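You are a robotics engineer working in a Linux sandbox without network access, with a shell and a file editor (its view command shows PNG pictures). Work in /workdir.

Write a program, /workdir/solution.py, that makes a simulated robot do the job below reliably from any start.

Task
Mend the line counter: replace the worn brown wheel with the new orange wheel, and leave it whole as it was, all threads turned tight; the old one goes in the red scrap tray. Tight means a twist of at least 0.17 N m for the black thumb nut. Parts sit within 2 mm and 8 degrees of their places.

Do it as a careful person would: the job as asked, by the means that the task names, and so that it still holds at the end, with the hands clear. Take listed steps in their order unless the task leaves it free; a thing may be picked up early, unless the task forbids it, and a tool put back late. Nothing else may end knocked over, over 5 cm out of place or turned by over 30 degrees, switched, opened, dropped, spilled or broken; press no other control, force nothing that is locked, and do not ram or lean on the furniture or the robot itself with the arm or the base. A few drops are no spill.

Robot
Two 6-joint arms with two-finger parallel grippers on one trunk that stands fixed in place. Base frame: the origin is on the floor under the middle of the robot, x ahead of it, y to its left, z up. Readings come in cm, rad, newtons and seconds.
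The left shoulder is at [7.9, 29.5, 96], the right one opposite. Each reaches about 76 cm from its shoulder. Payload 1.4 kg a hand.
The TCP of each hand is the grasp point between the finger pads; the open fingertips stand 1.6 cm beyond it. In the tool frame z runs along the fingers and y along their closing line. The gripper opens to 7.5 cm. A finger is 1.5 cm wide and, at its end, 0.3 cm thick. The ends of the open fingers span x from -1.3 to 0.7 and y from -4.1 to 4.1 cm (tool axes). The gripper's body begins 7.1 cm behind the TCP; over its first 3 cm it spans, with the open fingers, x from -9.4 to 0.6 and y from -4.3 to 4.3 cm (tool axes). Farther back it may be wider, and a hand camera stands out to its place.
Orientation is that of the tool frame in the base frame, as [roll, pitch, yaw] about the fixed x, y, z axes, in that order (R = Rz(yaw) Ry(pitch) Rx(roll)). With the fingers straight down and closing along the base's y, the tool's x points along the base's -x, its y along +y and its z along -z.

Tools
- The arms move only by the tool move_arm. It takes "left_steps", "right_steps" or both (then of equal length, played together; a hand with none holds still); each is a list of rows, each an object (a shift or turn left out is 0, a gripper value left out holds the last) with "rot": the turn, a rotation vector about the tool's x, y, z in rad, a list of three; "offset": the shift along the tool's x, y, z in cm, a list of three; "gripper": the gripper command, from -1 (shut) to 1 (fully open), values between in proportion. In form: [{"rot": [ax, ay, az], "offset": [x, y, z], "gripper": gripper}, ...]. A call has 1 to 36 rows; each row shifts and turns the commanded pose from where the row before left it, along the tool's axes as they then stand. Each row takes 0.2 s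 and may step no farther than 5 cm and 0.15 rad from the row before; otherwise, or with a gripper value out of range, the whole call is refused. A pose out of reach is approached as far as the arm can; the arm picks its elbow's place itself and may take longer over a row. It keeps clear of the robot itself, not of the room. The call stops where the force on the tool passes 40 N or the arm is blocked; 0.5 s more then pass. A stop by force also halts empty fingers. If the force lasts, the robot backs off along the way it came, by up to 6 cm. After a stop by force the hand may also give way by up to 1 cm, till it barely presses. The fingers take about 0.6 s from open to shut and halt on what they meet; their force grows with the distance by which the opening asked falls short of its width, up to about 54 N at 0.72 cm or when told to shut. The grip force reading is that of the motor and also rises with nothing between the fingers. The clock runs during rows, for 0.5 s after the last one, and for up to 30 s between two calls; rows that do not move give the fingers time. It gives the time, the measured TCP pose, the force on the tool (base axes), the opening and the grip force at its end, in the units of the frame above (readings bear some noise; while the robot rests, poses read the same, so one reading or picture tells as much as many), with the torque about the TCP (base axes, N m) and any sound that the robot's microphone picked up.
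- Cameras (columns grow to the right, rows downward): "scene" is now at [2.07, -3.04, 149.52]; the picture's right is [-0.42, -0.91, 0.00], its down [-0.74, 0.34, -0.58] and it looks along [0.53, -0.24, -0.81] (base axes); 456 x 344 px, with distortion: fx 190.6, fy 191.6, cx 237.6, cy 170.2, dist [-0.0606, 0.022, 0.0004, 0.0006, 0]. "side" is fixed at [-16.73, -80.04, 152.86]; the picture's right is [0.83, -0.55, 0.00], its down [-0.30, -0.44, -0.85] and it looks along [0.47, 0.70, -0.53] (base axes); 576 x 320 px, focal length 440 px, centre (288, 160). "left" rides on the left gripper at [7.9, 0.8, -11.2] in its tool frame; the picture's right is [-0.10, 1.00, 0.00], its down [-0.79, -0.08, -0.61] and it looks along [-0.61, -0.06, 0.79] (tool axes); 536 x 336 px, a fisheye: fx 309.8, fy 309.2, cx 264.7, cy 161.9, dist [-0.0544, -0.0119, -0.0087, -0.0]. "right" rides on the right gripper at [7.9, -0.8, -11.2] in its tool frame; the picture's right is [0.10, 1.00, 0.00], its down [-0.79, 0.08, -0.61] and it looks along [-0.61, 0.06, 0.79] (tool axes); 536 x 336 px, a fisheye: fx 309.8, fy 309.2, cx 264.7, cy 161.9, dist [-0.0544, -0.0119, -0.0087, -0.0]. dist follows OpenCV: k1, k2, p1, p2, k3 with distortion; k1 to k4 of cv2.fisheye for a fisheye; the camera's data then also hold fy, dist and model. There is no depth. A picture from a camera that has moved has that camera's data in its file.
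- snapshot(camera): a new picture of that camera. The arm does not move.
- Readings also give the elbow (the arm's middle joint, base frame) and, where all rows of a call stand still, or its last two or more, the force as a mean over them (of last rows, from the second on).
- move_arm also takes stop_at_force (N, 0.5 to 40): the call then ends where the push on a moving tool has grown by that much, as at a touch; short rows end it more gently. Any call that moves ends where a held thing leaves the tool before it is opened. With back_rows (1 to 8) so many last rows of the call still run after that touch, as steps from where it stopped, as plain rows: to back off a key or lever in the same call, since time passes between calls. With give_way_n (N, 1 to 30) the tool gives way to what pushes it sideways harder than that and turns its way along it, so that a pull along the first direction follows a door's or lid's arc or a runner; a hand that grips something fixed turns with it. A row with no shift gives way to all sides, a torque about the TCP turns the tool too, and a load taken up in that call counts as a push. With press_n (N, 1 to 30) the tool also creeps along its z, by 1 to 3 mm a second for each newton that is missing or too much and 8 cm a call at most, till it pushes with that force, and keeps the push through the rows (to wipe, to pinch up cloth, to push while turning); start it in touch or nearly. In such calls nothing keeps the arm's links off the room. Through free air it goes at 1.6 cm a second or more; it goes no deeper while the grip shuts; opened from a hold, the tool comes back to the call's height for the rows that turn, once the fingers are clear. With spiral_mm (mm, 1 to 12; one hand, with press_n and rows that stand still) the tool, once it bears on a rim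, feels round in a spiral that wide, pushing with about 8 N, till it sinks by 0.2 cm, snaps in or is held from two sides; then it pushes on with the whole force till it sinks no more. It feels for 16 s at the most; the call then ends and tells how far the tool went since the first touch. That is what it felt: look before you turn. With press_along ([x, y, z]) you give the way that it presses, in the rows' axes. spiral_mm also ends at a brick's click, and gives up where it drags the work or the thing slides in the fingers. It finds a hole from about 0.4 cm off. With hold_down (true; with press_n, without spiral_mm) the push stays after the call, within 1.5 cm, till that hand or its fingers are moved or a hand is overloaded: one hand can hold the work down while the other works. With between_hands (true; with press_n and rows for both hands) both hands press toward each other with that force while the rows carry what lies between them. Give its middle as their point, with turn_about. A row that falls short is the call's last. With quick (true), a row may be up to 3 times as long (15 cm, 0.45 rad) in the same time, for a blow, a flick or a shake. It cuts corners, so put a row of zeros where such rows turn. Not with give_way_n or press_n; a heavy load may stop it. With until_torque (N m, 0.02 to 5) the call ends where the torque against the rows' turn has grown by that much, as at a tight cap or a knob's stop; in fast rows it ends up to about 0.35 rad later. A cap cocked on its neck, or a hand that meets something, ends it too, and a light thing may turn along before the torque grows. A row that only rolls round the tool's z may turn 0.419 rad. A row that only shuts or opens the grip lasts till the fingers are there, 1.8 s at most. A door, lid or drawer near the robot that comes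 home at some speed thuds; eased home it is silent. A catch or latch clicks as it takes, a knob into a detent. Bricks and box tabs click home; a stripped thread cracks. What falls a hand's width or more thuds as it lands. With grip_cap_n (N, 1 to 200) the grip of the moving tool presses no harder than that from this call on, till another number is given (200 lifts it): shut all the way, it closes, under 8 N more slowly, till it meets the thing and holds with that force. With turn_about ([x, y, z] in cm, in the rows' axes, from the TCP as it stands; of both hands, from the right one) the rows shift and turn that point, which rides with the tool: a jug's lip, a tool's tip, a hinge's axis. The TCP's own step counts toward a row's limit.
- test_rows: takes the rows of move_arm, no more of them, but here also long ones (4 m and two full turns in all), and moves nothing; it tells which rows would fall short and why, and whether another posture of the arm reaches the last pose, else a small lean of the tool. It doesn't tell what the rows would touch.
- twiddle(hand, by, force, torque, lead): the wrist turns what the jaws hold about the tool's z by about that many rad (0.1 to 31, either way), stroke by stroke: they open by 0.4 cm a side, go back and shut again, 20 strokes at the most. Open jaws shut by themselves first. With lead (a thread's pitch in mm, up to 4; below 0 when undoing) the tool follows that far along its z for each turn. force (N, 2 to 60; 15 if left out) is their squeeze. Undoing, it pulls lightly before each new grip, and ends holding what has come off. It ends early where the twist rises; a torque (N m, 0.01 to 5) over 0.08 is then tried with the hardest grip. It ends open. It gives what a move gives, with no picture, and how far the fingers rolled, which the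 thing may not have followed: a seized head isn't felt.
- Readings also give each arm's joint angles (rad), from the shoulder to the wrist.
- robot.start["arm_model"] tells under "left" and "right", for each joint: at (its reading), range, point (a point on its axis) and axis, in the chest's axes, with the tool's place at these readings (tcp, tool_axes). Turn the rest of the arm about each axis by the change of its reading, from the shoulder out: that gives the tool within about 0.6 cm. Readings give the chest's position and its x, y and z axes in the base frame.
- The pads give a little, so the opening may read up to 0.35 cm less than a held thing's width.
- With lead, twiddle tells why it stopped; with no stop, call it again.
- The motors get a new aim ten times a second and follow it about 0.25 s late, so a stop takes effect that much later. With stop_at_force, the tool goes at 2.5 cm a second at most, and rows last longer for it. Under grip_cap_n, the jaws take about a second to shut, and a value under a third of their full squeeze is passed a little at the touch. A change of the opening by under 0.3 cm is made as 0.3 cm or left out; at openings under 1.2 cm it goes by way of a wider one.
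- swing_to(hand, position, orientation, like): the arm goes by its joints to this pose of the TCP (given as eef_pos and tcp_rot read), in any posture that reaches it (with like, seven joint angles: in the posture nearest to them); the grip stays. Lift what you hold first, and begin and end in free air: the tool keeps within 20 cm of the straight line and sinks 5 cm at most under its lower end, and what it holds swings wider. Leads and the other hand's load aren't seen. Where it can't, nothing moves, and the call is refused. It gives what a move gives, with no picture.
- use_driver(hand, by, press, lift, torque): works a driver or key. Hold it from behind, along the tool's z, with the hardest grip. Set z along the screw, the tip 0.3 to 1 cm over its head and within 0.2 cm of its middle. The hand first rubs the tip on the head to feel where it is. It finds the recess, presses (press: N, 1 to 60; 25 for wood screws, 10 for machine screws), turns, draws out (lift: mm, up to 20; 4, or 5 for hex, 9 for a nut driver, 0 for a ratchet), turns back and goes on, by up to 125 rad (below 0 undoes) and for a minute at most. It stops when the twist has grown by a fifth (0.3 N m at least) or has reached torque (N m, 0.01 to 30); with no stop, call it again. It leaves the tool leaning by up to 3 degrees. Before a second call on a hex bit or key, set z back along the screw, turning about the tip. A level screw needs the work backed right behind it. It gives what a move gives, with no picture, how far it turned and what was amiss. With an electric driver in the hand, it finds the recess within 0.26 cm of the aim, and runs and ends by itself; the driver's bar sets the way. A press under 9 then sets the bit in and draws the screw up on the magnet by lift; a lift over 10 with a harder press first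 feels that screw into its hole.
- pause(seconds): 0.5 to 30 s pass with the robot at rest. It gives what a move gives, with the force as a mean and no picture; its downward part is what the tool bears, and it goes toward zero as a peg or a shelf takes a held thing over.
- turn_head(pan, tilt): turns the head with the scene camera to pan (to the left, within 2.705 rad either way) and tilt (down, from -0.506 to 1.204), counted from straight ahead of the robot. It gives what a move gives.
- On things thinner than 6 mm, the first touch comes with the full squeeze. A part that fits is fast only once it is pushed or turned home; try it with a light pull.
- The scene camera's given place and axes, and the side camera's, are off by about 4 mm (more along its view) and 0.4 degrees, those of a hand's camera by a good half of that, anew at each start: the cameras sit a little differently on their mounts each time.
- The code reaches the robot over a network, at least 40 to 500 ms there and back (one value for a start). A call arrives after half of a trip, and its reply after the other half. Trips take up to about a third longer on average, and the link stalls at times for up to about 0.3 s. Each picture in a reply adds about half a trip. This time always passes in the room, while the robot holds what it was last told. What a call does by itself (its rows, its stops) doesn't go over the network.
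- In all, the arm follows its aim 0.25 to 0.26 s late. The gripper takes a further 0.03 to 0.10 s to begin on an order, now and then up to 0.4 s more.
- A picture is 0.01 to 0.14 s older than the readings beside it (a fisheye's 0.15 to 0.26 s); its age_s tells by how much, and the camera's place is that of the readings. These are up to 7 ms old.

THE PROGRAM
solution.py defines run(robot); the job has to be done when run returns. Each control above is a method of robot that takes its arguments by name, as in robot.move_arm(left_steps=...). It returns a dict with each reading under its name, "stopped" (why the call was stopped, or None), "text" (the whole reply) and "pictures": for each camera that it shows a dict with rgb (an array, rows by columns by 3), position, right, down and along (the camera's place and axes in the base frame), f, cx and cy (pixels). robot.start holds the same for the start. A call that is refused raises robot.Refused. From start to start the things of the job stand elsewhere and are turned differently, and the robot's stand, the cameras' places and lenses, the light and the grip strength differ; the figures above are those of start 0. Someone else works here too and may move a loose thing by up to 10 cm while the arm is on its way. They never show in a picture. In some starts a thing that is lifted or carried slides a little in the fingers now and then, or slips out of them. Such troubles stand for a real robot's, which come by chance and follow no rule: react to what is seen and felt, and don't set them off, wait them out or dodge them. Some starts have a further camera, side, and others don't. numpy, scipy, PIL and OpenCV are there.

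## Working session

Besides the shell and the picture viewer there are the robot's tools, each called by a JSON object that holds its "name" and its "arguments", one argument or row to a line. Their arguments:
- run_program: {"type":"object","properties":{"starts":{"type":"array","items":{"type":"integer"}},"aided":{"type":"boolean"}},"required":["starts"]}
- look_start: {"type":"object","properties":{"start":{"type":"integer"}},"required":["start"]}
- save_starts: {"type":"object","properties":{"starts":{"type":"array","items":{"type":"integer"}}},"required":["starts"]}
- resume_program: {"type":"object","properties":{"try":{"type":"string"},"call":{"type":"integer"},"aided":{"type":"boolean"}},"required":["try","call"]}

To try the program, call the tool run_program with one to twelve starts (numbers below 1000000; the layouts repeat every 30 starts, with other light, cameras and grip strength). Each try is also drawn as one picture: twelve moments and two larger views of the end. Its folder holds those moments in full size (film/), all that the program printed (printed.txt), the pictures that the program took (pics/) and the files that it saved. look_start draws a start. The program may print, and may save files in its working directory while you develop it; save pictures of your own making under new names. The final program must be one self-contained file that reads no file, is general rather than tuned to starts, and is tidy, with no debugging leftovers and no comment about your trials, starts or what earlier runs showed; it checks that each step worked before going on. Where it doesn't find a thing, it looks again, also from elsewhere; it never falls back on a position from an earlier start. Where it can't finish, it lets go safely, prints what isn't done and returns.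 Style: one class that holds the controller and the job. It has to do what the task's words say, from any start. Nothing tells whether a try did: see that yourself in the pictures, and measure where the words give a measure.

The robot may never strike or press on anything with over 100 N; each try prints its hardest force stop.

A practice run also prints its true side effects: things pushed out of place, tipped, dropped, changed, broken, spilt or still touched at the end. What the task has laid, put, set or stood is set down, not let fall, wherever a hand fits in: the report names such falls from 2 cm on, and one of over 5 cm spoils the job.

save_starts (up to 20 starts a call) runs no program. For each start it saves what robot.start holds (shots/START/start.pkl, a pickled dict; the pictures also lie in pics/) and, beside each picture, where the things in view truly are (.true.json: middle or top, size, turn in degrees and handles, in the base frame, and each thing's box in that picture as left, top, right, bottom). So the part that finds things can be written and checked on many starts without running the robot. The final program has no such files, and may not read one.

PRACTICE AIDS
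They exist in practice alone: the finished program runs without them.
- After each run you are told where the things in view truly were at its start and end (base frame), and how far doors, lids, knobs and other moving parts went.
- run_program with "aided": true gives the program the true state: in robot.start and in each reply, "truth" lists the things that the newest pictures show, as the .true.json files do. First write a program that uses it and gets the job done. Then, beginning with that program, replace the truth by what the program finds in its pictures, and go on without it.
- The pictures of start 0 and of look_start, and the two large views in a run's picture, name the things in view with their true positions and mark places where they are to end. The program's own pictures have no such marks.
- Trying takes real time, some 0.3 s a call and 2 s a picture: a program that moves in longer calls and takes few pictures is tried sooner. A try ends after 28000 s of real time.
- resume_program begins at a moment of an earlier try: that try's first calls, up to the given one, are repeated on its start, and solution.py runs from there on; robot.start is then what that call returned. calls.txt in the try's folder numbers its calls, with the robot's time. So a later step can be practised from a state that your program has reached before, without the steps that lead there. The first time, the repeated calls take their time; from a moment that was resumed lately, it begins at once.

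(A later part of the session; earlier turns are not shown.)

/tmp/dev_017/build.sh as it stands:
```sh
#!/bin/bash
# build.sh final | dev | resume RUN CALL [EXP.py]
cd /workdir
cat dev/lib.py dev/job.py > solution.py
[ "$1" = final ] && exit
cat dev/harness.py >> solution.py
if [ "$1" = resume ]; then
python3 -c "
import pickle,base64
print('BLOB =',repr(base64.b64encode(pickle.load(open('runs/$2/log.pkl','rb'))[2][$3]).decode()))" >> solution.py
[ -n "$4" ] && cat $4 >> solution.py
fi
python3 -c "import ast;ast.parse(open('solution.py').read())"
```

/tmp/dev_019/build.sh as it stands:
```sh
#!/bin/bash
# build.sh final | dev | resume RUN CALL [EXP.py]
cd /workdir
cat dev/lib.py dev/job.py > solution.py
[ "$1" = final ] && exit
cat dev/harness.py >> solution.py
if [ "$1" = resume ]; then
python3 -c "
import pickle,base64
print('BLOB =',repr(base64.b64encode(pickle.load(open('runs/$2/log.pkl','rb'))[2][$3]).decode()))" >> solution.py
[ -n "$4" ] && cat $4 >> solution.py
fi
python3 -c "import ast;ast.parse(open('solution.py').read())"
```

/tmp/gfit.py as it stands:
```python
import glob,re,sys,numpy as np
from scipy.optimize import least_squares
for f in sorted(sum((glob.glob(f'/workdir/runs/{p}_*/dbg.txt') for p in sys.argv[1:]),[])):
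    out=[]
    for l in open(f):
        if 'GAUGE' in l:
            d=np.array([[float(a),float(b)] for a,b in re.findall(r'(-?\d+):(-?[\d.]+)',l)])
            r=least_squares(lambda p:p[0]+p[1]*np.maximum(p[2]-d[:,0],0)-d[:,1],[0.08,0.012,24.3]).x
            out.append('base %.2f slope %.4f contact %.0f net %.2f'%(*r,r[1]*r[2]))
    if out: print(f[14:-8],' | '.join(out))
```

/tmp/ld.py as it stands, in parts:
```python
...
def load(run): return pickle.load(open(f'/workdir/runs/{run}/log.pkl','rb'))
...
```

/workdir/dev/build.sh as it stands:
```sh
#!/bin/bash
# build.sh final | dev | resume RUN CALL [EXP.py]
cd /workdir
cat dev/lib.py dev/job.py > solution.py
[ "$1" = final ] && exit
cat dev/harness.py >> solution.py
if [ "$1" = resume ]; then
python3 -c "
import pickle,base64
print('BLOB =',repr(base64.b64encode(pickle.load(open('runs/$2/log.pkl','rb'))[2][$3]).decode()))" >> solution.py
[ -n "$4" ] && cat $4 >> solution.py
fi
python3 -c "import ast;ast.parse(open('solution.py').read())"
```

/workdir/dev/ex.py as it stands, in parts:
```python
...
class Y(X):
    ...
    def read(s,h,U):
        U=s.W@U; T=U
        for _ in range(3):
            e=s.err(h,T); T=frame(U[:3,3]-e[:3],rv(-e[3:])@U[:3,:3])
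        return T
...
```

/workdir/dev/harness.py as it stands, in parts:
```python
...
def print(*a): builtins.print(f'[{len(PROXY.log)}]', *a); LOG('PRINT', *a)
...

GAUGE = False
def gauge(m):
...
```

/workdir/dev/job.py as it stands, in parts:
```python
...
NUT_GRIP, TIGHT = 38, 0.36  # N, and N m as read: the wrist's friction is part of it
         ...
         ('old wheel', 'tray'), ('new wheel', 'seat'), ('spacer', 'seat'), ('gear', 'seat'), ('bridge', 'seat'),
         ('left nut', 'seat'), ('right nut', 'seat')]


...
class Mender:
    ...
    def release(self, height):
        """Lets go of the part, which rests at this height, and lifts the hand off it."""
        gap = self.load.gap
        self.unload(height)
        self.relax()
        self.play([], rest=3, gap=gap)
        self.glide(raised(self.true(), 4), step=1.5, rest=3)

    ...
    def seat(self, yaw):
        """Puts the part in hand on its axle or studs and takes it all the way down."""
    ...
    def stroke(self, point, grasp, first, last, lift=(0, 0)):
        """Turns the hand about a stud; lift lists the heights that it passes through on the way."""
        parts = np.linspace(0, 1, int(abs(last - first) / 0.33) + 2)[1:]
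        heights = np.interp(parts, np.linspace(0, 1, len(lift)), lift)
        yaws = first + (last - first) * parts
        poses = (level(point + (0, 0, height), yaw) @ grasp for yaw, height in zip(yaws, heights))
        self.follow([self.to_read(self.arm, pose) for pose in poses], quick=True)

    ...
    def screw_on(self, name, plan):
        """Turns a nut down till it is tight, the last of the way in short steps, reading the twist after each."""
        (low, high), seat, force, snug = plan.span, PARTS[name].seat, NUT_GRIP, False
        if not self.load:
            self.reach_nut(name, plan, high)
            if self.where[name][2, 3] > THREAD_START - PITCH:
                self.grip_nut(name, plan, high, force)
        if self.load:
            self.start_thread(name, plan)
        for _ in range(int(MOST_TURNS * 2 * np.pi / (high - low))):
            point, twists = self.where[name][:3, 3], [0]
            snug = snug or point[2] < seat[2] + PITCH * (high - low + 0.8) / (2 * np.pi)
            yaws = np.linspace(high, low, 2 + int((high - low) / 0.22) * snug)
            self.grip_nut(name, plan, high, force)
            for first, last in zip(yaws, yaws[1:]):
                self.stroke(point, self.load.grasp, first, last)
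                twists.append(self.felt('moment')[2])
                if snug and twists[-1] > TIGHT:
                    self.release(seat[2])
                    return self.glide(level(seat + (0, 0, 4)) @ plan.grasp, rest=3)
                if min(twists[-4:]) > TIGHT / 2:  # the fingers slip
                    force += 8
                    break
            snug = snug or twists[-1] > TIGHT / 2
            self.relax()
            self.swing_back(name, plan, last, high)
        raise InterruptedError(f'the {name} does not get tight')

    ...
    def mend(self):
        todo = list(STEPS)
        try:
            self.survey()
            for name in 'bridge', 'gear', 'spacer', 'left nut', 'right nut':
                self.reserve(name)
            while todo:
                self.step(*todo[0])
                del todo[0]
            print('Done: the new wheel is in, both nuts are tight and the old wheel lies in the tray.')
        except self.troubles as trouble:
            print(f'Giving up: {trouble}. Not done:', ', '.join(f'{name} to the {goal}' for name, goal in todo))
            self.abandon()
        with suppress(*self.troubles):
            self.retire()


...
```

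```bash
cd /workdir; cp -r dev /tmp/dev_033; python3 - <<'E'
p='dev/job.py'; s=open(p).read()
def rep(a,b):
    global s
    assert s.count(a)==1,a
    s=s.replace(a,b)
rep("""         ('left nut', 'seat'), ('right nut', 'seat')]
""","""         ('left nut', 'seat'), ('right nut', 'seat'), ('left nut', 'seat')]  # tightening one nut eases the other
""")
rep("""                if snug and twists[-1] > TIGHT:
                    self.release(seat[2])
""","""                if snug and twists[-1] > TIGHT:
                    if twists[-1] < 1.2 * TIGHT:  # a narrow pass may be noise
                        self.stroke(point, self.load.grasp, last, last - 0.11)
                    self.release(seat[2])
""")
rep("""            print(f'Giving up: {trouble}. Not done:', ', '.join(f'{name} to the {goal}' for name, goal in todo))
""","""            undone = ', '.join(f'{name} to the {goal}' for name, goal in dict.fromkeys(todo))
            print(f'Giving up: {trouble}. Not done: {undone}.')
""")
open(p,'w').write(s)
E
sed -i 's/^GAUGE = False/GAUGE = True/' dev/harness.py; dev/build.sh dev; awk 'length>120' dev/lib.py dev/job.py
```

```text
(no output)
```

{"name": "run_program", "arguments": {
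  "starts": [20,15,122,32,35,36,43,27],
  "aided": true
}}

```text
start 20: the program ran to its end; ended at 1229 s after 759 calls; force stops 0; side effects: none; picture: runs/039_start20/film.png
truly, at the start (base frame, cm): new orange wheel middle [56.9, 24.7, 74.8], turned 73.0 degrees; dial bridge middle [46.5, 4.5, 81.0], turned -90.0 degrees; black thumb nut middle [46.5, 10.3, 81.3], turned -90.0 degrees; black thumb nut middle [46.5, -1.3, 81.3], turned -90.0 degrees; worn brown wheel middle [46.5, 4.5, 76.6], turned -90.0 degrees; scrap tray top [39.8, -13.4, 74.4], turned 120.0 degrees; red scrap tray middle [39.8, -13.4, 75.5], turned 120.0 degrees
truly, at the end (base frame, cm): new orange wheel middle [46.5, 4.5, 76.6], turned 73.0 degrees; brass counter gear middle [46.5, 4.5, 78.9], turned -90.0 degrees; dial bridge middle [46.5, 4.5, 81.0], turned -90.0 degrees; black thumb nut middle [46.5, 10.3, 81.3], turned 180.0 degrees; black thumb nut middle [46.5, -1.3, 81.3], turned -77.0 degrees; worn brown wheel middle [39.7, -13.4, 75.2], turned -90.0 degrees; scrap tray top [39.9, -13.4, 74.4], turned 120.0 degrees; red scrap tray middle [39.9, -13.4, 75.5], turned 120.0 degrees; leaflet middle [67.4, -2.5, 87.3], turned -87.0 degrees
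[693] Done: the new wheel is in, both nuts are tight and the old wheel lies in the tray.

start 15: the program ran to its end; ended at 1449 s after 734 calls; force stops 0; side effects: none; picture: runs/039_start15/film.png
truly, at the start (base frame, cm): new orange wheel middle [54.5, -1.1, 74.8], turned -47.0 degrees; brass counter gear middle [46.5, -10.5, 78.9], turned -90.0 degrees; dial bridge middle [46.5, -10.5, 81.0], turned -90.0 degrees; black thumb nut middle [46.5, -4.7, 81.3], turned -90.0 degrees; black thumb nut middle [46.5, -16.3, 81.3], turned -90.0 degrees; worn brown wheel middle [46.5, -10.5, 76.6], turned -90.0 degrees; scrap tray top [35.2, -12.9, 74.4], turned 96.0 degrees; red scrap tray middle [35.2, -12.9, 75.5], turned 96.0 degrees; leaflet middle [72.0, -12.7, 87.3], turned -93.0 degrees
truly, at the end (base frame, cm): new orange wheel middle [46.5, -10.5, 76.6], turned -67.0 degrees; brass counter gear middle [46.5, -10.6, 78.9], turned -90.0 degrees; dial bridge middle [46.5, -10.5, 81.0], turned -90.0 degrees; black thumb nut middle [46.5, -4.7, 81.3], turned -131.0 degrees; black thumb nut middle [46.5, -16.3, 81.3], turned -20.0 degrees; worn brown wheel middle [34.9, -13.2, 75.2], turned -90.0 degrees; scrap tray top [35.2, -12.9, 74.4], turned 96.0 degrees; red scrap tray middle [35.2, -12.9, 75.5], turned 96.0 degrees; leaflet middle [72.0, -12.7, 87.3], turned -93.0 degrees
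[669] Done: the new wheel is in, both nuts are tight and the old wheel lies in the tray.

start 122: the program ran to its end; ended at 1330 s after 717 calls; force stops 0; side effects: none; picture: runs/039_start122/film.png
truly, at the start (base frame, cm): new orange wheel middle [55.8, 5.1, 74.8], turned 122.0 degrees; brass counter gear middle [46.5, 9.5, 78.9], turned -90.0 degrees; dial bridge middle [46.5, 9.5, 81.0], turned -90.0 degrees; black thumb nut middle [46.5, 15.3, 81.3], turned -90.0 degrees; black thumb nut middle [46.5, 3.7, 81.3], turned -90.0 degrees; worn brown wheel middle [46.5, 9.5, 76.6], turned -90.0 degrees; scrap tray top [47.1, -10.5, 74.4], turned 65.0 degrees; red scrap tray middle [47.1, -10.5, 75.5], turned 65.0 degrees
truly, at the end (base frame, cm): new orange wheel middle [46.5, 9.5, 76.6], turned 144.0 degrees; brass counter gear middle [46.5, 9.5, 78.9], turned -90.0 degrees; dial bridge middle [46.5, 9.5, 81.0], turned -90.0 degrees; black thumb nut middle [46.5, 15.3, 81.3], turned -170.0 degrees; black thumb nut middle [46.5, 3.7, 81.3], turned -4.0 degrees; worn brown wheel middle [47.2, -10.5, 75.2], turned -110.0 degrees; scrap tray top [47.1, -10.6, 74.4], turned 65.0 degrees; red scrap tray middle [47.1, -10.6, 75.5], turned 65.0 degrees; leaflet middle [72.6, 10.1, 87.3], turned -91.0 degrees; green t-shirt middle [54.9, -48.5, 74.2], its own corners (two of the hem, then the upper outer ends) [[28.9, -66.7, 74.2], [28.9, -30.3, 74.3], [67.6, -21.0, 74.3], [67.6, -76.0, 74.3]], the middle of its top edge [77.3, -48.5, 74.2], 100% lying open
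[651] Done: the new wheel is in, both nuts are tight and the old wheel lies in the tray.

start 32: the program ran to its end; ended at 1120 s after 698 calls; force stops 0; side effects: none; picture: runs/039_start32/film.png
truly, at the start (base frame, cm): new orange wheel middle [55.8, 5.1, 74.8], turned 122.0 degrees; brass counter gear middle [46.5, 9.5, 78.9], turned -90.0 degrees; dial bridge middle [46.5, 9.5, 81.0], turned -90.0 degrees; black thumb nut middle [46.5, 15.3, 81.3], turned -90.0 degrees; black thumb nut middle [46.5, 3.7, 81.3], turned -90.0 degrees; worn brown wheel middle [46.5, 9.5, 76.6], turned -90.0 degrees; scrap tray top [47.1, -10.5, 74.4], turned 65.0 degrees; red scrap tray middle [47.1, -10.5, 75.5], turned 65.0 degrees
truly, at the end (base frame, cm): new orange wheel middle [46.5, 9.5, 76.6], turned 122.0 degrees; brass counter gear middle [46.5, 9.5, 78.9], turned -90.0 degrees; dial bridge middle [46.5, 9.5, 81.0], turned -90.0 degrees; black thumb nut middle [46.5, 15.3, 81.3], turned -178.0 degrees; black thumb nut middle [46.5, 3.7, 81.3], turned -57.0 degrees; worn brown wheel middle [47.3, -10.5, 75.2], turned -110.0 degrees; scrap tray top [47.1, -10.5, 74.4], turned 65.0 degrees; red scrap tray middle [47.1, -10.5, 75.5], turned 65.0 degrees; leaflet middle [72.6, 10.1, 87.3], turned -91.0 degrees; green t-shirt middle [54.9, -48.5, 74.2], its own corners (two of the hem, then the upper outer ends) [[28.9, -66.8, 74.2], [28.9, -30.3, 74.3], [67.6, -21.1, 74.3], [67.6, -76.0, 74.3]], the middle of its top edge [77.3, -48.5, 74.2], 100% lying open
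[633] Done: the new wheel is in, both nuts are tight and the old wheel lies in the tray.

start 35: the program ran to its end; ended at 1353 s after 794 calls; force stops 0; side effects: none; picture: runs/039_start35/film.png
truly, at the start (base frame, cm): new orange wheel middle [51.4, 5.2, 74.8], turned -15.0 degrees; brass counter gear middle [51.5, -10.5, 78.9], turned -90.0 degrees; dial bridge middle [51.5, -10.5, 81.0], turned -90.0 degrees; black thumb nut middle [51.5, -4.7, 81.3], turned -90.0 degrees; black thumb nut middle [51.5, -16.3, 81.3], turned -90.0 degrees; worn brown wheel middle [51.5, -10.5, 76.6], turned -90.0 degrees; scrap tray top [48.3, -29.0, 74.4], turned -136.0 degrees; red scrap tray middle [48.3, -29.0, 75.5], turned -136.0 degrees
truly, at the end (base frame, cm): new orange wheel middle [51.5, -10.5, 76.6], turned -33.0 degrees; brass counter gear middle [51.5, -10.5, 78.9], turned -90.0 degrees; dial bridge middle [51.5, -10.5, 81.0], turned -90.0 degrees; black thumb nut middle [51.5, -4.7, 81.3], turned -135.0 degrees; black thumb nut middle [51.5, -16.3, 81.3], turned -27.0 degrees; worn brown wheel middle [47.8, -28.7, 75.2], turned -110.0 degrees; scrap tray top [48.3, -29.0, 74.4], turned -136.0 degrees; red scrap tray middle [48.3, -29.0, 75.5], turned -136.0 degrees; leaflet middle [75.8, -14.6, 87.3], turned -86.0 degrees
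[693] Trying again: the fingers missed the left nut.
[726] Done: the new wheel is in, both nuts are tight and the old wheel lies in the tray.

start 36: the program ran to its end; ended at 1414 s after 814 calls; force stops 0; side effects: none; picture: runs/039_start36/film.png
truly, at the start (base frame, cm): new orange wheel middle [33.1, 10.8, 74.8], turned 26.0 degrees; brass counter gear middle [47.4, 4.3, 78.9], turned -45.0 degrees; dial bridge middle [47.4, 4.3, 81.0], turned -45.0 degrees; black thumb nut middle [43.3, 8.4, 81.3], turned -45.0 degrees; black thumb nut middle [51.5, 0.2, 81.3], turned -45.0 degrees; worn brown wheel middle [47.4, 4.3, 76.6], turned -45.0 degrees; scrap tray top [62.6, -9.0, 74.4], turned -142.0 degrees; leaflet middle [62.4, 18.5, 87.3], turned -44.0 degrees; red scrap tray middle [62.6, -9.0, 75.5], turned -142.0 degrees
truly, at the end (base frame, cm): new orange wheel middle [47.4, 4.3, 76.6], turned 27.0 degrees; brass counter gear middle [47.4, 4.3, 78.9], turned -50.0 degrees; dial bridge middle [47.4, 4.3, 81.0], turned -45.0 degrees; black thumb nut middle [43.3, 8.4, 81.3], turned -25.0 degrees; black thumb nut middle [51.5, 0.2, 81.3], turned -17.0 degrees; worn brown wheel middle [62.5, -9.1, 75.2], turned -45.0 degrees; scrap tray top [62.7, -9.0, 74.4], turned -142.0 degrees; red scrap tray middle [62.7, -9.0, 75.5], turned -142.0 degrees; leaflet middle [62.4, 18.5, 87.3], turned -44.0 degrees
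[398] Trying again: the gear left the fingers.
[745] Done: the new wheel is in, both nuts are tight and the old wheel lies in the tray.

start 43: the program ran to its end; ended at 1431 s after 747 calls; force stops 0; side effects: none; picture: runs/039_start43/film.png
truly, at the start (base frame, cm): new orange wheel middle [44.1, 25.3, 74.8], turned -27.0 degrees; dial bridge middle [51.5, 9.5, 81.0], turned -90.0 degrees; black thumb nut middle [51.5, 15.3, 81.3], turned -90.0 degrees; black thumb nut middle [51.5, 3.7, 81.3], turned -90.0 degrees; worn brown wheel middle [51.5, 9.5, 76.6], turned -90.0 degrees; scrap tray top [47.8, -8.3, 74.4], turned 108.0 degrees; red scrap tray middle [47.8, -8.3, 75.5], turned 108.0 degrees
truly, at the end (base frame, cm): new orange wheel middle [51.5, 9.5, 76.6], turned -27.0 degrees; white spacer middle [51.5, 9.4, 77.9], turned -90.0 degrees; brass counter gear middle [51.5, 9.5, 78.9], turned -90.0 degrees; dial bridge middle [51.5, 9.4, 81.0], turned -90.0 degrees; black thumb nut middle [51.5, 15.3, 81.3], turned -177.0 degrees; black thumb nut middle [51.5, 3.7, 81.3], turned -115.0 degrees; worn brown wheel middle [48.1, -8.3, 75.2], turned -90.0 degrees; scrap tray top [47.9, -8.3, 74.4], turned 108.0 degrees; red scrap tray middle [47.9, -8.3, 75.5], turned 108.0 degrees; leaflet middle [71.5, 3.5, 87.3], turned -87.0 degrees; green t-shirt middle [59.9, -48.5, 74.2], its own corners (two of the hem, then the upper outer ends) [[33.9, -66.8, 74.2], [33.9, -30.3, 74.3], [72.6, -21.1, 74.3], [72.6, -76.0, 74.3]], the middle of its top edge [82.3, -48.5, 74.2], 100% lying open
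[678] Done: the new wheel is in, both nuts are tight and the old wheel lies in the tray.

start 27: the program ran to its end; ended at 1361 s after 800 calls; force stops 0; side effects: none; picture: runs/039_start27/film.png
truly, at the start (base frame, cm): new orange wheel middle [53.5, -18.6, 74.8], turned -151.0 degrees; brass counter gear middle [46.5, -5.5, 78.9], turned -90.0 degrees; dial bridge middle [46.5, -5.5, 81.0], turned -90.0 degrees; black thumb nut middle [46.5, 0.3, 81.3], turned -90.0 degrees; black thumb nut middle [46.5, -11.3, 81.3], turned -90.0 degrees; worn brown wheel middle [46.5, -5.5, 76.6], turned -90.0 degrees; scrap tray top [38.8, -20.1, 74.4], turned -129.0 degrees; red scrap tray middle [38.8, -20.1, 75.5], turned -129.0 degrees
truly, at the end (base frame, cm): new orange wheel middle [46.5, -5.5, 76.6], turned -151.0 degrees; brass counter gear middle [46.5, -5.5, 78.9], turned -90.0 degrees; dial bridge middle [46.5, -5.5, 81.0], turned -90.0 degrees; black thumb nut middle [46.5, 0.3, 81.3], turned -56.0 degrees; black thumb nut middle [46.5, -11.3, 81.3], turned -153.0 degrees; worn brown wheel middle [38.3, -20.3, 75.2], turned -110.0 degrees; scrap tray top [38.8, -20.1, 74.4], turned -129.0 degrees; red scrap tray middle [38.8, -20.1, 75.5], turned -129.0 degrees; leaflet middle [71.8, -3.4, 87.3], turned -92.0 degrees
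[733] Done: the new wheel is in, both nuts are tight and the old wheel lies in the tray.
```

```bash
cd /workdir; python3 /tmp/gfit.py 039; for d in runs/039_*; do echo -n "$d: "; awk '/MARK =====/{s=""} /MARK END/{print s; exit} / stroke /{match($0,/M \[[^]]*\]/); m=substr($0,RSTART,RLENGTH); n=split(m,a,", "); s=s" "a[n]" "$(NF-1)}' $d/dbg.txt; done; grep -il "crack" runs/039_*/dbg.txt; grep -n -B16 -A3 "fingers missed" runs/039_start35/dbg.txt | cut -c1-200
```

```text
039_start122 base 0.06 slope 0.0106 contact 29 net 0.31 | base 0.06 slope 0.0104 contact 31 net 0.32
039_start15 base 0.07 slope 0.0099 contact 33 net 0.33 | base 0.06 slope 0.0111 contact 29 net 0.32
039_start20 base 0.08 slope 0.0122 contact 25 net 0.30 | base 0.09 slope 0.0104 contact 31 net 0.32
039_start27 base 0.08 slope 0.0121 contact 31 net 0.37 | base 0.08 slope 0.0110 contact 31 net 0.35
039_start32 base 0.07 slope 0.0101 contact 32 net 0.32 | base 0.08 slope 0.0118 contact 29 net 0.34
039_start35 base 0.11 slope 0.0159 contact 25 net 0.40 | base 0.09 slope 0.0134 contact 25 net 0.33
039_start36 base 0.06 slope 0.0114 contact 29 net 0.33 | base 0.07 slope 0.0087 contact 35 net 0.30
039_start43 base 0.08 slope 0.0108 contact 36 net 0.39 | base 0.09 slope 0.0117 contact 30 net 0.35
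runs/039_start122:  0.38] -168.0, 0.32] -168.0,
runs/039_start15:  0.32] -121.0, 0.33] -128.0, 0.24] -128.0, 0.43] -130.0, 0.34] -130.0,
runs/039_start20:  0.42] -179.0, 0.32] -179.0,
runs/039_start27:  0.33] -48.0, 0.3] -49.0, 0.41] -51.0, 0.43] -55.0,
runs/039_start32:  0.39] -175.0, 0.38] -178.0,
runs/039_start35:  0.37] -132.0, 0.42] -137.0,
runs/039_start36:  0.39] -24.0, 0.35] -25.0,
runs/039_start43:  0.54] -177.0,
502-673 1165 stroke [-0.01 -0.02 0.08] M [-0.01, -0.16, 0.11] grip 2.37 33.6 true (([0. , -5.8, 6.6]), 2.0, 0)
503-674 1166 stroke [-0.03 -0.04 0.09] M [0.0, 0.05, 0.23] grip 2.37 33.9 true (([0. , -5.8, 6.6]), -9.0, 0)
504-675 1167 stroke [-0.09 -0.09 0.] M [-0.01, -0.04, 0.31] grip 2.35 33.5 true (([0. , -5.8, 6.6]), -19.0, 0)
505-676 1168 stroke [-0.18 -0.14 0.01] M [0.0, -0.04, 0.45] grip 2.37 33.9 true (([0. , -5.8, 6.6]), -27.0, 0)
506-681 1174 look good 0.99 share 0.41 n 419 tip [0.08 -5.78 11.25] moved [0.17 -0.91 -0.8]
507-681 1174 sight right nut good 1.00 share 1.00 n 57 [-0.01 -5.83 6.58] moved [-0.06 -0.34 -0.21] rot [0.2 0.1 -0.] true (([0. , -5.8, 6.6]), -27.0, 0)
508-681 1174 MARK ===== 10 left nut -> seat
509-681 1174 plan ('right', 'tilt 25', ([0., 0., -40., 80.]), 'cost 2.4') lie [0. 0. 0.] to [0. 5.8 6.6] 1.9s
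510-683 1178 look good 0.98 share 0.36 n 401 tip [0.16 6.1 11.33] moved [-0.65 -0.11 0.43]
511-685 1182 look good 0.96 share 0.47 n 455 tip [0.2 6.03 10.69] moved [0.46 0.43 -0.19]
512-687 1188 look good 0.96 share 0.19 n 248 tip [0.28 5.8 10.63] moved [0.01 -0.88 -0.83]
513-689 1192 settle 2 miss [0.01 0.04 2.3] bias [1.93 -0.15 5.3]
514-690 1194 glide miss [0.19 0.12 -0.31] F [1.8, 0.1, -0.3]
515-691 1195 glide miss [-0.18 -0.19 -2.12] F [-0.4, 0.0, 1.2]
516-692 1197 glide miss [0.49 0.91 3.17] F [0.4, 1.1, 0.2]
517-692 1197 arrived True [-0.55 -0.94 -3.06]
518:693 1199 PRINT Trying again: the fingers missed the left nut.
519-697 1206 look good 0.98 share 0.49 n 416 tip [-5.46 5.65 13.34] moved [0.42 -0.51 -0.97]
520-697 1206 sight left nut good 1.00 share 0.95 n 41 [-0. 5.8 6.62] moved [-0.03 -0.04 0.21] rot [0. -0. 0.] true (([0. , 5.8, 6.6]), -125.0, 0)
521-698 1206 look good 0.98 share 0.52 n 459 tip [-5.46 5.65 13.33] moved [0. 0.01 -0.06]
```

```bash
cd /workdir; python3 - <<'E'
import pickle,glob,numpy as np
st,log,_=pickle.load(open('runs/039_start35/log.pkl','rb'))
for i in range(690,696):
    n,k,r=log[i]; print(i+1,n,{a:b for a,b in k.items() if 'steps' not in a},r.get('time'),r.get('right_finger_gap'),r.get('right_gripper_force'),r.get('right_contact_force'),r.get('right_eef_pos'))
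for f in sorted(glob.glob('runs/039_*/log.pkl')):
    try: st,log,_=pickle.load(open(f,'rb'))
    except Exception as e: print(f,e); continue
    g=[]
    for n,k,r in log:
        if n=='move_arm' and 30<k.get('grip_cap_n',0)<100:
            s='left' if 'left_steps' in k else 'right'; g.append((r[s+'_finger_gap'],r[s+'_gripper_force']))
    g=np.array(g); print(f[5:18],len(g),'gap',g[:,0].min(),np.sort(g[:,0])[-2:],'force',np.sort(g[:,1])[:2],g[:,1].max())
E
```

```text
691 move_arm {} 1195.2 4.06 0.0 [-0.4, 0.0, 1.2] [51.33, -4.63, 83.64]
692 move_arm {} 1196.7 4.06 0.0 [0.4, 1.1, 0.2] [51.26, -4.74, 82.81]
693 move_arm {'grip_cap_n': 38} 1199.1 3.0 33.8 [0.2, -1.2, 2.5] [51.22, -4.8, 82.51]
694 move_arm {} 1200.4 4.49 0.0 [-0.4, 0.2, 1.0] [51.22, -4.8, 82.51]
695 move_arm {} 1201.9 4.49 0.0 [2.5, 0.5, -0.9] [51.47, -4.73, 86.39]
696 move_arm {} 1206.4 7.5 0.1 [0.5, -0.9, -1.7] [45.7, -4.03, 89.31]
039_start122/ 25 gap 2.36 [2.4  2.41] force [30. 30.] 35.5
039_start15/l 26 gap 2.36 [2.39 2.39] force [32.2 32.4] 34.2
039_start20/l 29 gap 2.35 [2.4 2.4] force [33.1 33.2] 35.2
039_start27/l 28 gap 2.36 [2.4 2.4] force [31.9 32. ] 37.7
039_start32/l 27 gap 2.38 [2.38 2.41] force [30.2 30.3] 44.0
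039_start35/l 32 gap 2.37 [2.41 3.  ] force [32.7 32.9] 34.5
039_start36/l 38 gap 2.38 [2.41 2.41] force [31.8 31.9] 33.5
039_start43/l 32 gap 2.38 [2.42 2.42] force [33.6 33.7] 34.7
```

```bash
cd /workdir; sed -i 's/^GAUGE = True/GAUGE = False/' dev/harness.py; dev/build.sh final; cp solution.py backup/solution_040.py; diff backup/solution_033.py solution.py; python3 -c "import runpy; print(runpy.run_path('solution.py')['STEPS'][-3:])"
```

```text
411c411
<          ('left nut', 'seat'), ('right nut', 'seat')]
---
>          ('left nut', 'seat'), ('right nut', 'seat'), ('left nut', 'seat')]  # tightening one nut eases the other
1269a1270,1271
>                     if twists[-1] < 1.2 * TIGHT:  # a narrow pass may be noise
>                         self.stroke(point, self.load.grasp, last, last - 0.11)
1370c1372,1373
<             print(f'Giving up: {trouble}. Not done:', ', '.join(f'{name} to the {goal}' for name, goal in todo))
---
>             undone = ', '.join(f'{name} to the {goal}' for name, goal in dict.fromkeys(todo))
>             print(f'Giving up: {trouble}. Not done: {undone}.')
[('left nut', 'seat'), ('right nut', 'seat'), ('left nut', 'seat')]
```

{"name": "run_program", "arguments": {
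  "starts": [142,143,144,145,146,147,148,149,150,151]
}}

```text
start 142: the program ran to its end; ended at 1268 s after 734 calls; force stops 0; side effects: none; picture: runs/040_start142/film.png
truly, at the start (base frame, cm): new orange wheel middle [55.4, 15.6, 74.8], turned -60.0 degrees; brass counter gear middle [46.5, 4.5, 78.9], turned -90.0 degrees; dial bridge middle [46.5, 4.5, 81.0], turned -90.0 degrees; black thumb nut middle [46.5, 10.3, 81.3], turned -90.0 degrees; black thumb nut middle [46.5, -1.3, 81.3], turned -90.0 degrees; worn brown wheel middle [46.5, 4.5, 76.6], turned -90.0 degrees; scrap tray top [34.0, -10.9, 74.4], turned -81.0 degrees; red scrap tray middle [34.0, -10.9, 75.5], turned -81.0 degrees
truly, at the end (base frame, cm): new orange wheel middle [46.5, 4.4, 76.6], turned -60.0 degrees; white spacer middle [46.5, 4.5, 77.9], turned -88.0 degrees; brass counter gear middle [46.5, 4.5, 78.9], turned -91.0 degrees; dial bridge middle [46.5, 4.5, 81.0], turned -90.0 degrees; black thumb nut middle [46.5, 10.3, 81.3], turned -3.0 degrees; black thumb nut middle [46.5, -1.3, 81.3], turned -71.0 degrees; worn brown wheel middle [33.8, -10.7, 75.2], turned -91.0 degrees; scrap tray top [34.0, -10.9, 74.4], turned -81.0 degrees; green t-shirt middle [54.9, -53.5, 74.2], its own corners (two of the hem, then the upper outer ends) [[28.9, -71.8, 74.2], [28.9, -35.3, 74.3], [67.6, -26.1, 74.3], [67.6, -81.0, 74.3]], the middle of its top edge [77.3, -53.5, 74.2], 100% lying open; red scrap tray middle [34.0, -10.9, 75.5], turned -81.0 degrees
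Done: the new wheel is in, both nuts are tight and the old wheel lies in the tray.

start 143: the program ran to its end; ended at 1132 s after 664 calls; force stops 0; side effects: none; picture: runs/040_start143/film.png
truly, at the start (base frame, cm): new orange wheel middle [35.1, -2.4, 74.8], turned -47.0 degrees; brass counter gear middle [46.5, -5.5, 78.9], turned -90.0 degrees; dial bridge middle [46.5, -5.5, 81.0], turned -90.0 degrees; black thumb nut middle [46.5, 0.3, 81.3], turned -90.0 degrees; black thumb nut middle [46.5, -11.3, 81.3], turned -90.0 degrees; worn brown wheel middle [46.5, -5.5, 76.6], turned -90.0 degrees; scrap tray top [42.5, -20.0, 74.4], turned -105.0 degrees; red scrap tray middle [42.5, -20.0, 75.5], turned -105.0 degrees; leaflet middle [66.4, -7.7, 87.3], turned -77.0 degrees
truly, at the end (base frame, cm): new orange wheel middle [46.5, -5.5, 76.6], turned -67.0 degrees; white spacer middle [46.5, -5.5, 77.9], turned -90.0 degrees; brass counter gear middle [46.5, -5.5, 78.9], turned -91.0 degrees; dial bridge middle [46.5, -5.5, 81.0], turned -90.0 degrees; black thumb nut middle [46.5, 0.3, 81.3], turned -18.0 degrees; black thumb nut middle [46.5, -11.3, 81.3], turned 29.0 degrees; worn brown wheel middle [42.3, -20.0, 75.2], turned -89.0 degrees; scrap tray top [42.5, -20.0, 74.4], turned -105.0 degrees; red scrap tray middle [42.5, -20.0, 75.5], turned -105.0 degrees; green t-shirt middle [54.9, -63.5, 74.2], its own corners (two of the hem, then the upper outer ends) [[28.9, -81.8, 74.2], [28.9, -45.3, 74.3], [67.6, -36.1, 74.3], [67.6, -91.0, 74.3]], the middle of its top edge [77.3, -63.5, 74.2], 100% lying open
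Done: the new wheel is in, both nuts are tight and the old wheel lies in the tray.

start 144: the program ran to its end; ended at 1155 s after 665 calls; force stops 0; side effects: none; picture: runs/040_start144/film.png
truly, at the start (base frame, cm): new orange wheel middle [43.4, 12.5, 74.8], turned 167.0 degrees; brass counter gear middle [46.5, -0.5, 78.9], turned -90.0 degrees; dial bridge middle [46.5, -0.5, 81.0], turned -90.0 degrees; black thumb nut middle [46.5, 5.3, 81.3], turned -90.0 degrees; black thumb nut middle [46.5, -6.3, 81.3], turned -90.0 degrees; worn brown wheel middle [46.5, -0.5, 76.6], turned -90.0 degrees; scrap tray top [37.7, -16.3, 74.4], turned -116.0 degrees; red scrap tray middle [37.7, -16.3, 75.5], turned -116.0 degrees; leaflet middle [68.5, -0.1, 87.3], turned -95.0 degrees
truly, at the end (base frame, cm): new orange wheel middle [46.5, -0.5, 76.6], turned 167.0 degrees; white spacer middle [46.5, -0.5, 77.9], turned -92.0 degrees; brass counter gear middle [46.5, -0.5, 78.9], turned -90.0 degrees; dial bridge middle [46.5, -0.5, 81.0], turned -90.0 degrees; black thumb nut middle [46.5, 5.3, 81.3], turned -102.0 degrees; black thumb nut middle [46.5, -6.3, 81.3], turned -97.0 degrees; worn brown wheel middle [37.4, -16.3, 75.2], turned -94.0 degrees; scrap tray top [37.7, -16.0, 74.4], turned -116.0 degrees; red scrap tray middle [37.7, -16.0, 75.5], turned -116.0 degrees; green t-shirt middle [54.9, -58.5, 74.2], its own corners (two of the hem, then the upper outer ends) [[28.9, -76.8, 74.2], [28.9, -40.3, 74.3], [67.6, -31.1, 74.3], [67.6, -86.0, 74.3]], the middle of its top edge [77.3, -58.5, 74.2], 100% lying open
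Done: the new wheel is in, both nuts are tight and the old wheel lies in the tray.

start 145: the program ran to its end; ended at 1409 s after 806 calls; force stops 0; side effects: none; picture: runs/040_start145/film.png
truly, at the start (base frame, cm): new orange wheel middle [37.0, 6.1, 74.8], turned 36.0 degrees; brass counter gear middle [51.5, 4.5, 78.9], turned -90.0 degrees; dial bridge middle [51.5, 4.5, 81.0], turned -90.0 degrees; black thumb nut middle [51.5, 10.3, 81.3], turned -90.0 degrees; black thumb nut middle [51.5, -1.3, 81.3], turned -90.0 degrees; worn brown wheel middle [51.5, 4.5, 76.6], turned -90.0 degrees; scrap tray top [44.2, -12.4, 74.4], turned -56.0 degrees; red scrap tray middle [44.2, -12.4, 75.5], turned -56.0 degrees
truly, at the end (base frame, cm): new orange wheel middle [51.5, 4.5, 76.6], turned 38.0 degrees; white spacer middle [51.5, 4.5, 77.9], turned -94.0 degrees; brass counter gear middle [51.5, 4.5, 78.9], turned -90.0 degrees; dial bridge middle [51.5, 4.5, 81.0], turned -90.0 degrees; black thumb nut middle [51.5, 10.3, 81.3], turned -69.0 degrees; black thumb nut middle [51.5, -1.3, 81.3], turned -18.0 degrees; worn brown wheel middle [44.4, -12.7, 75.2], turned -72.0 degrees; scrap tray top [44.3, -12.4, 74.4], turned -57.0 degrees; red scrap tray middle [44.3, -12.4, 75.5], turned -57.0 degrees; green t-shirt middle [59.9, -53.5, 74.2], its own corners (two of the hem, then the upper outer ends) [[33.9, -71.8, 74.2], [33.9, -35.3, 74.3], [72.6, -26.1, 74.3], [72.6, -81.0, 74.3]], the middle of its top edge [82.3, -53.5, 74.2], 100% lying open
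Trying again: the fingers missed the right nut.
Done: the new wheel is in, both nuts are tight and the old wheel lies in the tray.

start 146: the program ran to its end; ended at 1221 s after 707 calls; force stops 0; side effects: none; picture: runs/040_start146/film.png
truly, at the start (base frame, cm): new orange wheel middle [38.2, 9.5, 74.8], turned -121.0 degrees; dial bridge middle [46.5, -5.5, 81.0], turned -90.0 degrees; black thumb nut middle [46.5, 0.3, 81.3], turned -90.0 degrees; black thumb nut middle [46.5, -11.3, 81.3], turned -90.0 degrees; worn brown wheel middle [46.5, -5.5, 76.6], turned -90.0 degrees; scrap tray top [43.7, -27.0, 74.4], turned -79.0 degrees; red scrap tray middle [43.7, -27.0, 75.5], turned -79.0 degrees; leaflet middle [68.3, -8.8, 87.3], turned -96.0 degrees
truly, at the end (base frame, cm): new orange wheel middle [46.5, -5.5, 76.6], turned 82.0 degrees; white spacer middle [46.5, -5.5, 77.9], turned -91.0 degrees; brass counter gear middle [46.5, -5.5, 78.9], turned -78.0 degrees; dial bridge middle [46.5, -5.5, 81.0], turned -90.0 degrees; black thumb nut middle [46.5, 0.3, 81.3], turned -71.0 degrees; black thumb nut middle [46.5, -11.3, 81.3], turned -133.0 degrees; worn brown wheel middle [43.2, -27.1, 75.2], turned -91.0 degrees; scrap tray top [43.7, -27.0, 74.4], turned -79.0 degrees; red scrap tray middle [43.7, -27.0, 75.5], turned -79.0 degrees; green t-shirt middle [54.9, -63.5, 74.2], its own corners (two of the hem, then the upper outer ends) [[28.9, -81.8, 74.2], [28.9, -45.3, 74.3], [67.6, -36.1, 74.3], [67.6, -91.0, 74.3]], the middle of its top edge [77.3, -63.5, 74.2], 100% lying open
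Trying again: the gear left the fingers.
Trying again: the new wheel left the fingers.
Done: the new wheel is in, both nuts are tight and the old wheel lies in the tray.

start 147: the program ran to its end; ended at 1262 s after 711 calls; force stops 0; side effects: none; picture: runs/040_start147/film.png
truly, at the start (base frame, cm): new orange wheel middle [53.5, -18.6, 74.8], turned -151.0 degrees; brass counter gear middle [46.5, -5.5, 78.9], turned -90.0 degrees; dial bridge middle [46.5, -5.5, 81.0], turned -90.0 degrees; black thumb nut middle [46.5, 0.3, 81.3], turned -90.0 degrees; black thumb nut middle [46.5, -11.3, 81.3], turned -90.0 degrees; worn brown wheel middle [46.5, -5.5, 76.6], turned -90.0 degrees; scrap tray top [38.8, -20.1, 74.4], turned -129.0 degrees; red scrap tray middle [38.8, -20.1, 75.5], turned -129.0 degrees
truly, at the end (base frame, cm): new orange wheel middle [46.5, -5.5, 76.6], turned -151.0 degrees; white spacer middle [46.5, -5.5, 77.9], turned -90.0 degrees; brass counter gear middle [46.5, -5.5, 78.9], turned -90.0 degrees; dial bridge middle [46.5, -5.5, 81.0], turned -90.0 degrees; black thumb nut middle [46.5, 0.3, 81.3], turned -57.0 degrees; black thumb nut middle [46.5, -11.3, 81.3], turned -79.0 degrees; worn brown wheel middle [38.8, -20.6, 75.2], turned -90.0 degrees; scrap tray top [38.8, -20.1, 74.4], turned -129.0 degrees; red scrap tray middle [38.8, -20.1, 75.5], turned -129.0 degrees; green t-shirt middle [54.9, -63.5, 74.2], its own corners (two of the hem, then the upper outer ends) [[28.9, -81.8, 74.2], [28.9, -45.3, 74.3], [67.6, -36.1, 74.3], [67.6, -91.0, 74.3]], the middle of its top edge [77.3, -63.5, 74.2], 100% lying open
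Done: the new wheel is in, both nuts are tight and the old wheel lies in the tray.

start 148: the program ran to its end; ended at 1173 s after 663 calls; force stops 0; side effects: none; picture: runs/040_start148/film.png
truly, at the start (base frame, cm): new orange wheel middle [47.6, 5.6, 74.8], turned 44.0 degrees; dial bridge middle [51.5, -10.5, 81.0], turned -90.0 degrees; black thumb nut middle [51.5, -4.7, 81.3], turned -90.0 degrees; black thumb nut middle [51.5, -16.3, 81.3], turned -90.0 degrees; worn brown wheel middle [51.5, -10.5, 76.6], turned -90.0 degrees; scrap tray top [44.0, -28.7, 74.4], turned -77.0 degrees; red scrap tray middle [44.0, -28.7, 75.5], turned -77.0 degrees
truly, at the end (base frame, cm): new orange wheel middle [51.5, -10.5, 76.6], turned 24.0 degrees; white spacer middle [51.5, -10.5, 77.9], turned -91.0 degrees; brass counter gear middle [51.5, -10.5, 78.9], turned -90.0 degrees; dial bridge middle [51.5, -10.5, 81.0], turned -90.0 degrees; black thumb nut middle [51.5, -4.7, 81.3], turned -70.0 degrees; black thumb nut middle [51.5, -16.3, 81.3], turned -24.0 degrees; worn brown wheel middle [43.5, -28.4, 75.2], turned -90.0 degrees; scrap tray top [44.0, -28.7, 74.4], turned -77.0 degrees; red scrap tray middle [44.0, -28.7, 75.5], turned -77.0 degrees
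Done: the new wheel is in, both nuts are tight and the old wheel lies in the tray.

start 149: the program ran to its end; ended at 1138 s after 685 calls; force stops 0; side effects: none; picture: runs/040_start149/film.png
truly, at the start (base frame, cm): new orange wheel middle [35.3, 6.9, 74.8], turned 176.0 degrees; brass counter gear middle [46.5, -5.5, 78.9], turned -90.0 degrees; dial bridge middle [46.5, -5.5, 81.0], turned -90.0 degrees; black thumb nut middle [46.5, 0.3, 81.3], turned -90.0 degrees; black thumb nut middle [46.5, -11.3, 81.3], turned -90.0 degrees; worn brown wheel middle [46.5, -5.5, 76.6], turned -90.0 degrees; scrap tray top [43.1, -21.4, 74.4], turned 6.0 degrees; red scrap tray middle [43.1, -21.4, 75.5], turned 6.0 degrees; leaflet middle [70.6, -7.3, 87.3], turned -90.0 degrees
truly, at the end (base frame, cm): new orange wheel middle [46.5, -5.5, 76.6], turned 177.0 degrees; white spacer middle [46.5, -5.5, 77.9], turned -90.0 degrees; brass counter gear middle [46.5, -5.5, 78.9], turned -90.0 degrees; dial bridge middle [46.5, -5.5, 81.0], turned -90.0 degrees; black thumb nut middle [46.5, 0.3, 81.3], turned -58.0 degrees; black thumb nut middle [46.5, -11.3, 81.3], turned -27.0 degrees; worn brown wheel middle [42.8, -21.3, 75.2], turned -150.0 degrees; scrap tray top [43.1, -21.4, 74.4], turned 6.0 degrees; red scrap tray middle [43.1, -21.4, 75.5], turned 6.0 degrees; green t-shirt middle [54.9, -63.5, 74.2], its own corners (two of the hem, then the upper outer ends) [[28.9, -81.8, 74.2], [28.9, -45.3, 74.3], [67.6, -36.1, 74.3], [67.6, -91.0, 74.3]], the middle of its top edge [77.3, -63.5, 74.2], 100% lying open
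Trying again: the bridge left the fingers.
Done: the new wheel is in, both nuts are tight and the old wheel lies in the tray.

start 150: the program ran to its end; ended at 1307 s after 740 calls; force stops 0; side effects: none; picture: runs/040_start150/film.png
truly, at the start (base frame, cm): new orange wheel middle [40.1, 15.2, 74.8], turned -14.0 degrees; dial bridge middle [51.5, 4.5, 81.0], turned -90.0 degrees; black thumb nut middle [51.5, 10.3, 81.3], turned -90.0 degrees; black thumb nut middle [51.5, -1.3, 81.3], turned -90.0 degrees; worn brown wheel middle [51.5, 4.5, 76.6], turned -90.0 degrees; scrap tray top [46.9, -14.7, 74.4], turned -41.0 degrees; red scrap tray middle [46.9, -14.7, 75.5], turned -41.0 degrees
truly, at the end (base frame, cm): new orange wheel middle [51.5, 4.5, 76.6], turned -13.0 degrees; white spacer middle [51.5, 4.5, 77.9], turned -95.0 degrees; brass counter gear middle [51.5, 4.5, 78.9], turned -90.0 degrees; dial bridge middle [51.5, 4.5, 81.0], turned -90.0 degrees; black thumb nut middle [51.5, 10.3, 81.3], turned -122.0 degrees; black thumb nut middle [51.5, -1.3, 81.3], turned -63.0 degrees; worn brown wheel middle [46.9, -14.7, 75.2], turned -53.0 degrees; scrap tray top [47.1, -14.6, 74.4], turned -41.0 degrees; red scrap tray middle [47.1, -14.6, 75.5], turned -41.0 degrees; green t-shirt middle [59.9, -53.5, 74.2], its own corners (two of the hem, then the upper outer ends) [[33.9, -71.8, 74.2], [33.9, -35.3, 74.3], [72.6, -26.1, 74.3], [72.6, -81.0, 74.3]], the middle of its top edge [82.3, -53.5, 74.2], 100% lying open
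Trying again: the bridge is not seen at its place.
Done: the new wheel is in, both nuts are tight and the old wheel lies in the tray.

start 151: the program ran to its end; ended at 1135 s after 680 calls; force stops 0; side effects: none; picture: runs/040_start151/film.png
truly, at the start (base frame, cm): new orange wheel middle [41.1, 19.4, 74.8], turned 95.0 degrees; brass counter gear middle [46.5, -0.5, 78.9], turned -90.0 degrees; dial bridge middle [46.5, -0.5, 81.0], turned -90.0 degrees; black thumb nut middle [46.5, 5.3, 81.3], turned -90.0 degrees; black thumb nut middle [46.5, -6.3, 81.3], turned -90.0 degrees; worn brown wheel middle [46.5, -0.5, 76.6], turned -90.0 degrees; scrap tray top [42.2, -18.7, 74.4], turned -18.0 degrees; red scrap tray middle [42.2, -18.7, 75.5], turned -18.0 degrees
truly, at the end (base frame, cm): new orange wheel middle [46.5, -0.5, 76.6], turned 94.0 degrees; white spacer middle [46.5, -0.5, 77.9], turned -92.0 degrees; brass counter gear middle [46.5, -0.5, 78.9], turned -90.0 degrees; dial bridge middle [46.5, -0.5, 81.0], turned -90.0 degrees; black thumb nut middle [46.5, 5.3, 81.3], turned -121.0 degrees; black thumb nut middle [46.5, -6.3, 81.3], turned -70.0 degrees; worn brown wheel middle [41.8, -18.6, 75.2], turned -51.0 degrees; scrap tray top [42.2, -18.7, 74.4], turned -18.0 degrees; red scrap tray middle [42.2, -18.7, 75.5], turned -18.0 degrees; green t-shirt middle [54.9, -58.5, 74.2], its own corners (two of the hem, then the upper outer ends) [[28.9, -76.8, 74.2], [28.9, -40.3, 74.3], [67.6, -31.1, 74.3], [67.6, -86.0, 74.3]], the middle of its top edge [77.3, -58.5, 74.2], 100% lying open
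Trying again: the bridge left the fingers.
Done: the new wheel is in, both nuts are tight and the old wheel lies in the tray.
```

```bash
cd /workdir; python3 - <<'E'
import cv2,numpy as np,glob,os
def sheet(run,lo,hi,out,cols=7,scale=0.42):
    ims=[]
    for f in sorted(glob.glob(f'runs/{run}/pics/*.png')):
        n=int(os.path.basename(f).split('_')[0])
        if lo<=n<=hi:
            im=cv2.resize(cv2.rotate(cv2.imread(f),cv2.ROTATE_180),None,fx=scale,fy=scale,interpolation=cv2.INTER_AREA); cv2.putText(im,f'{n}',(3,14),0,0.5,(0,255,255),2); ims.append(im)
    while len(ims)%cols: ims.append(ims[0]*0)
    cv2.imwrite(out,np.vstack([np.hstack(ims[i:i+cols]) for i in range(0,len(ims),cols)])); print(len(ims))
sheet('040_start146',310,410,'/tmp/a.png')
E
ls runs/040_start150/pics | grep png | sed 's/_.*//' | tr '\n' ' '
```

```text
21
000 000 000 000 005 008 009 011 014 017 111 117 121 124 126 272 278 282 292 296 302 304 317 320 326 330 337 340 346 350 351 353 363 366 372 375 386 389 394 405 408 418 421 426 432 435 440 444 456 459 468 471 476 487 489 498 501 505 516 521 522 524 533 536 540 639 641 649 652 658 782 784 786 788 801 
```

View /tmp/a.png

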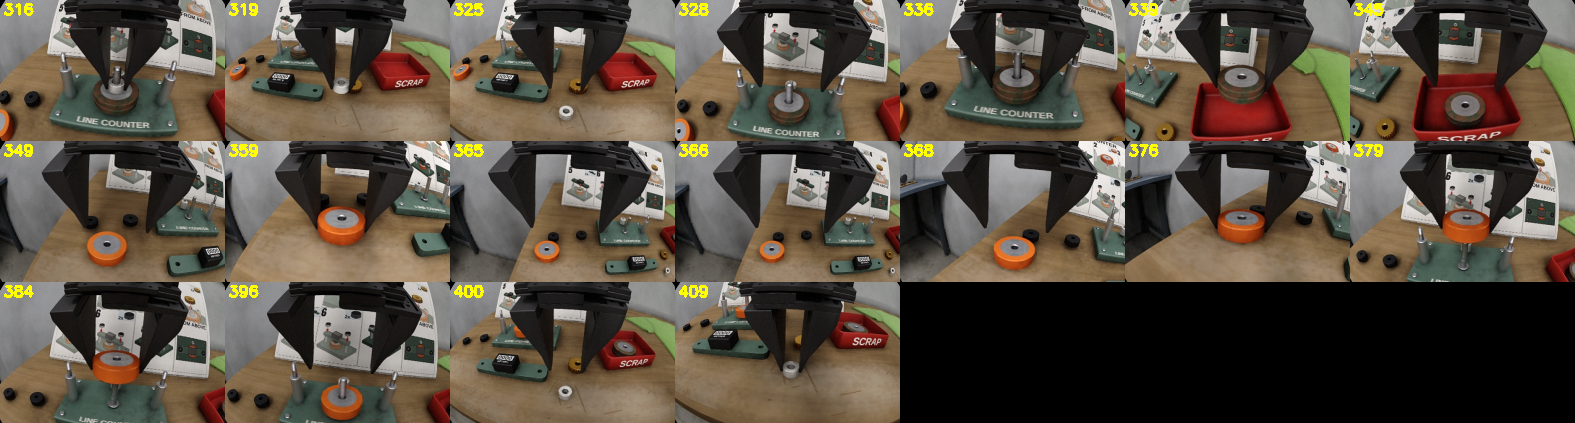

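```bash
cd /workdir; python3 - <<'E'
import cv2,numpy as np,glob
ims=[]
for n in (516,521,801):
    f=glob.glob(f'runs/040_start150/pics/{n:03d}_*.png')[0]
    im=cv2.rotate(cv2.imread(f),cv2.ROTATE_180); cv2.putText(im,f'150 {n}',(5,20),0,0.7,(0,255,255),2); ims.append(im)
cv2.imwrite('/tmp/s.png',np.hstack(ims))
E
```

```text
(no output)
```

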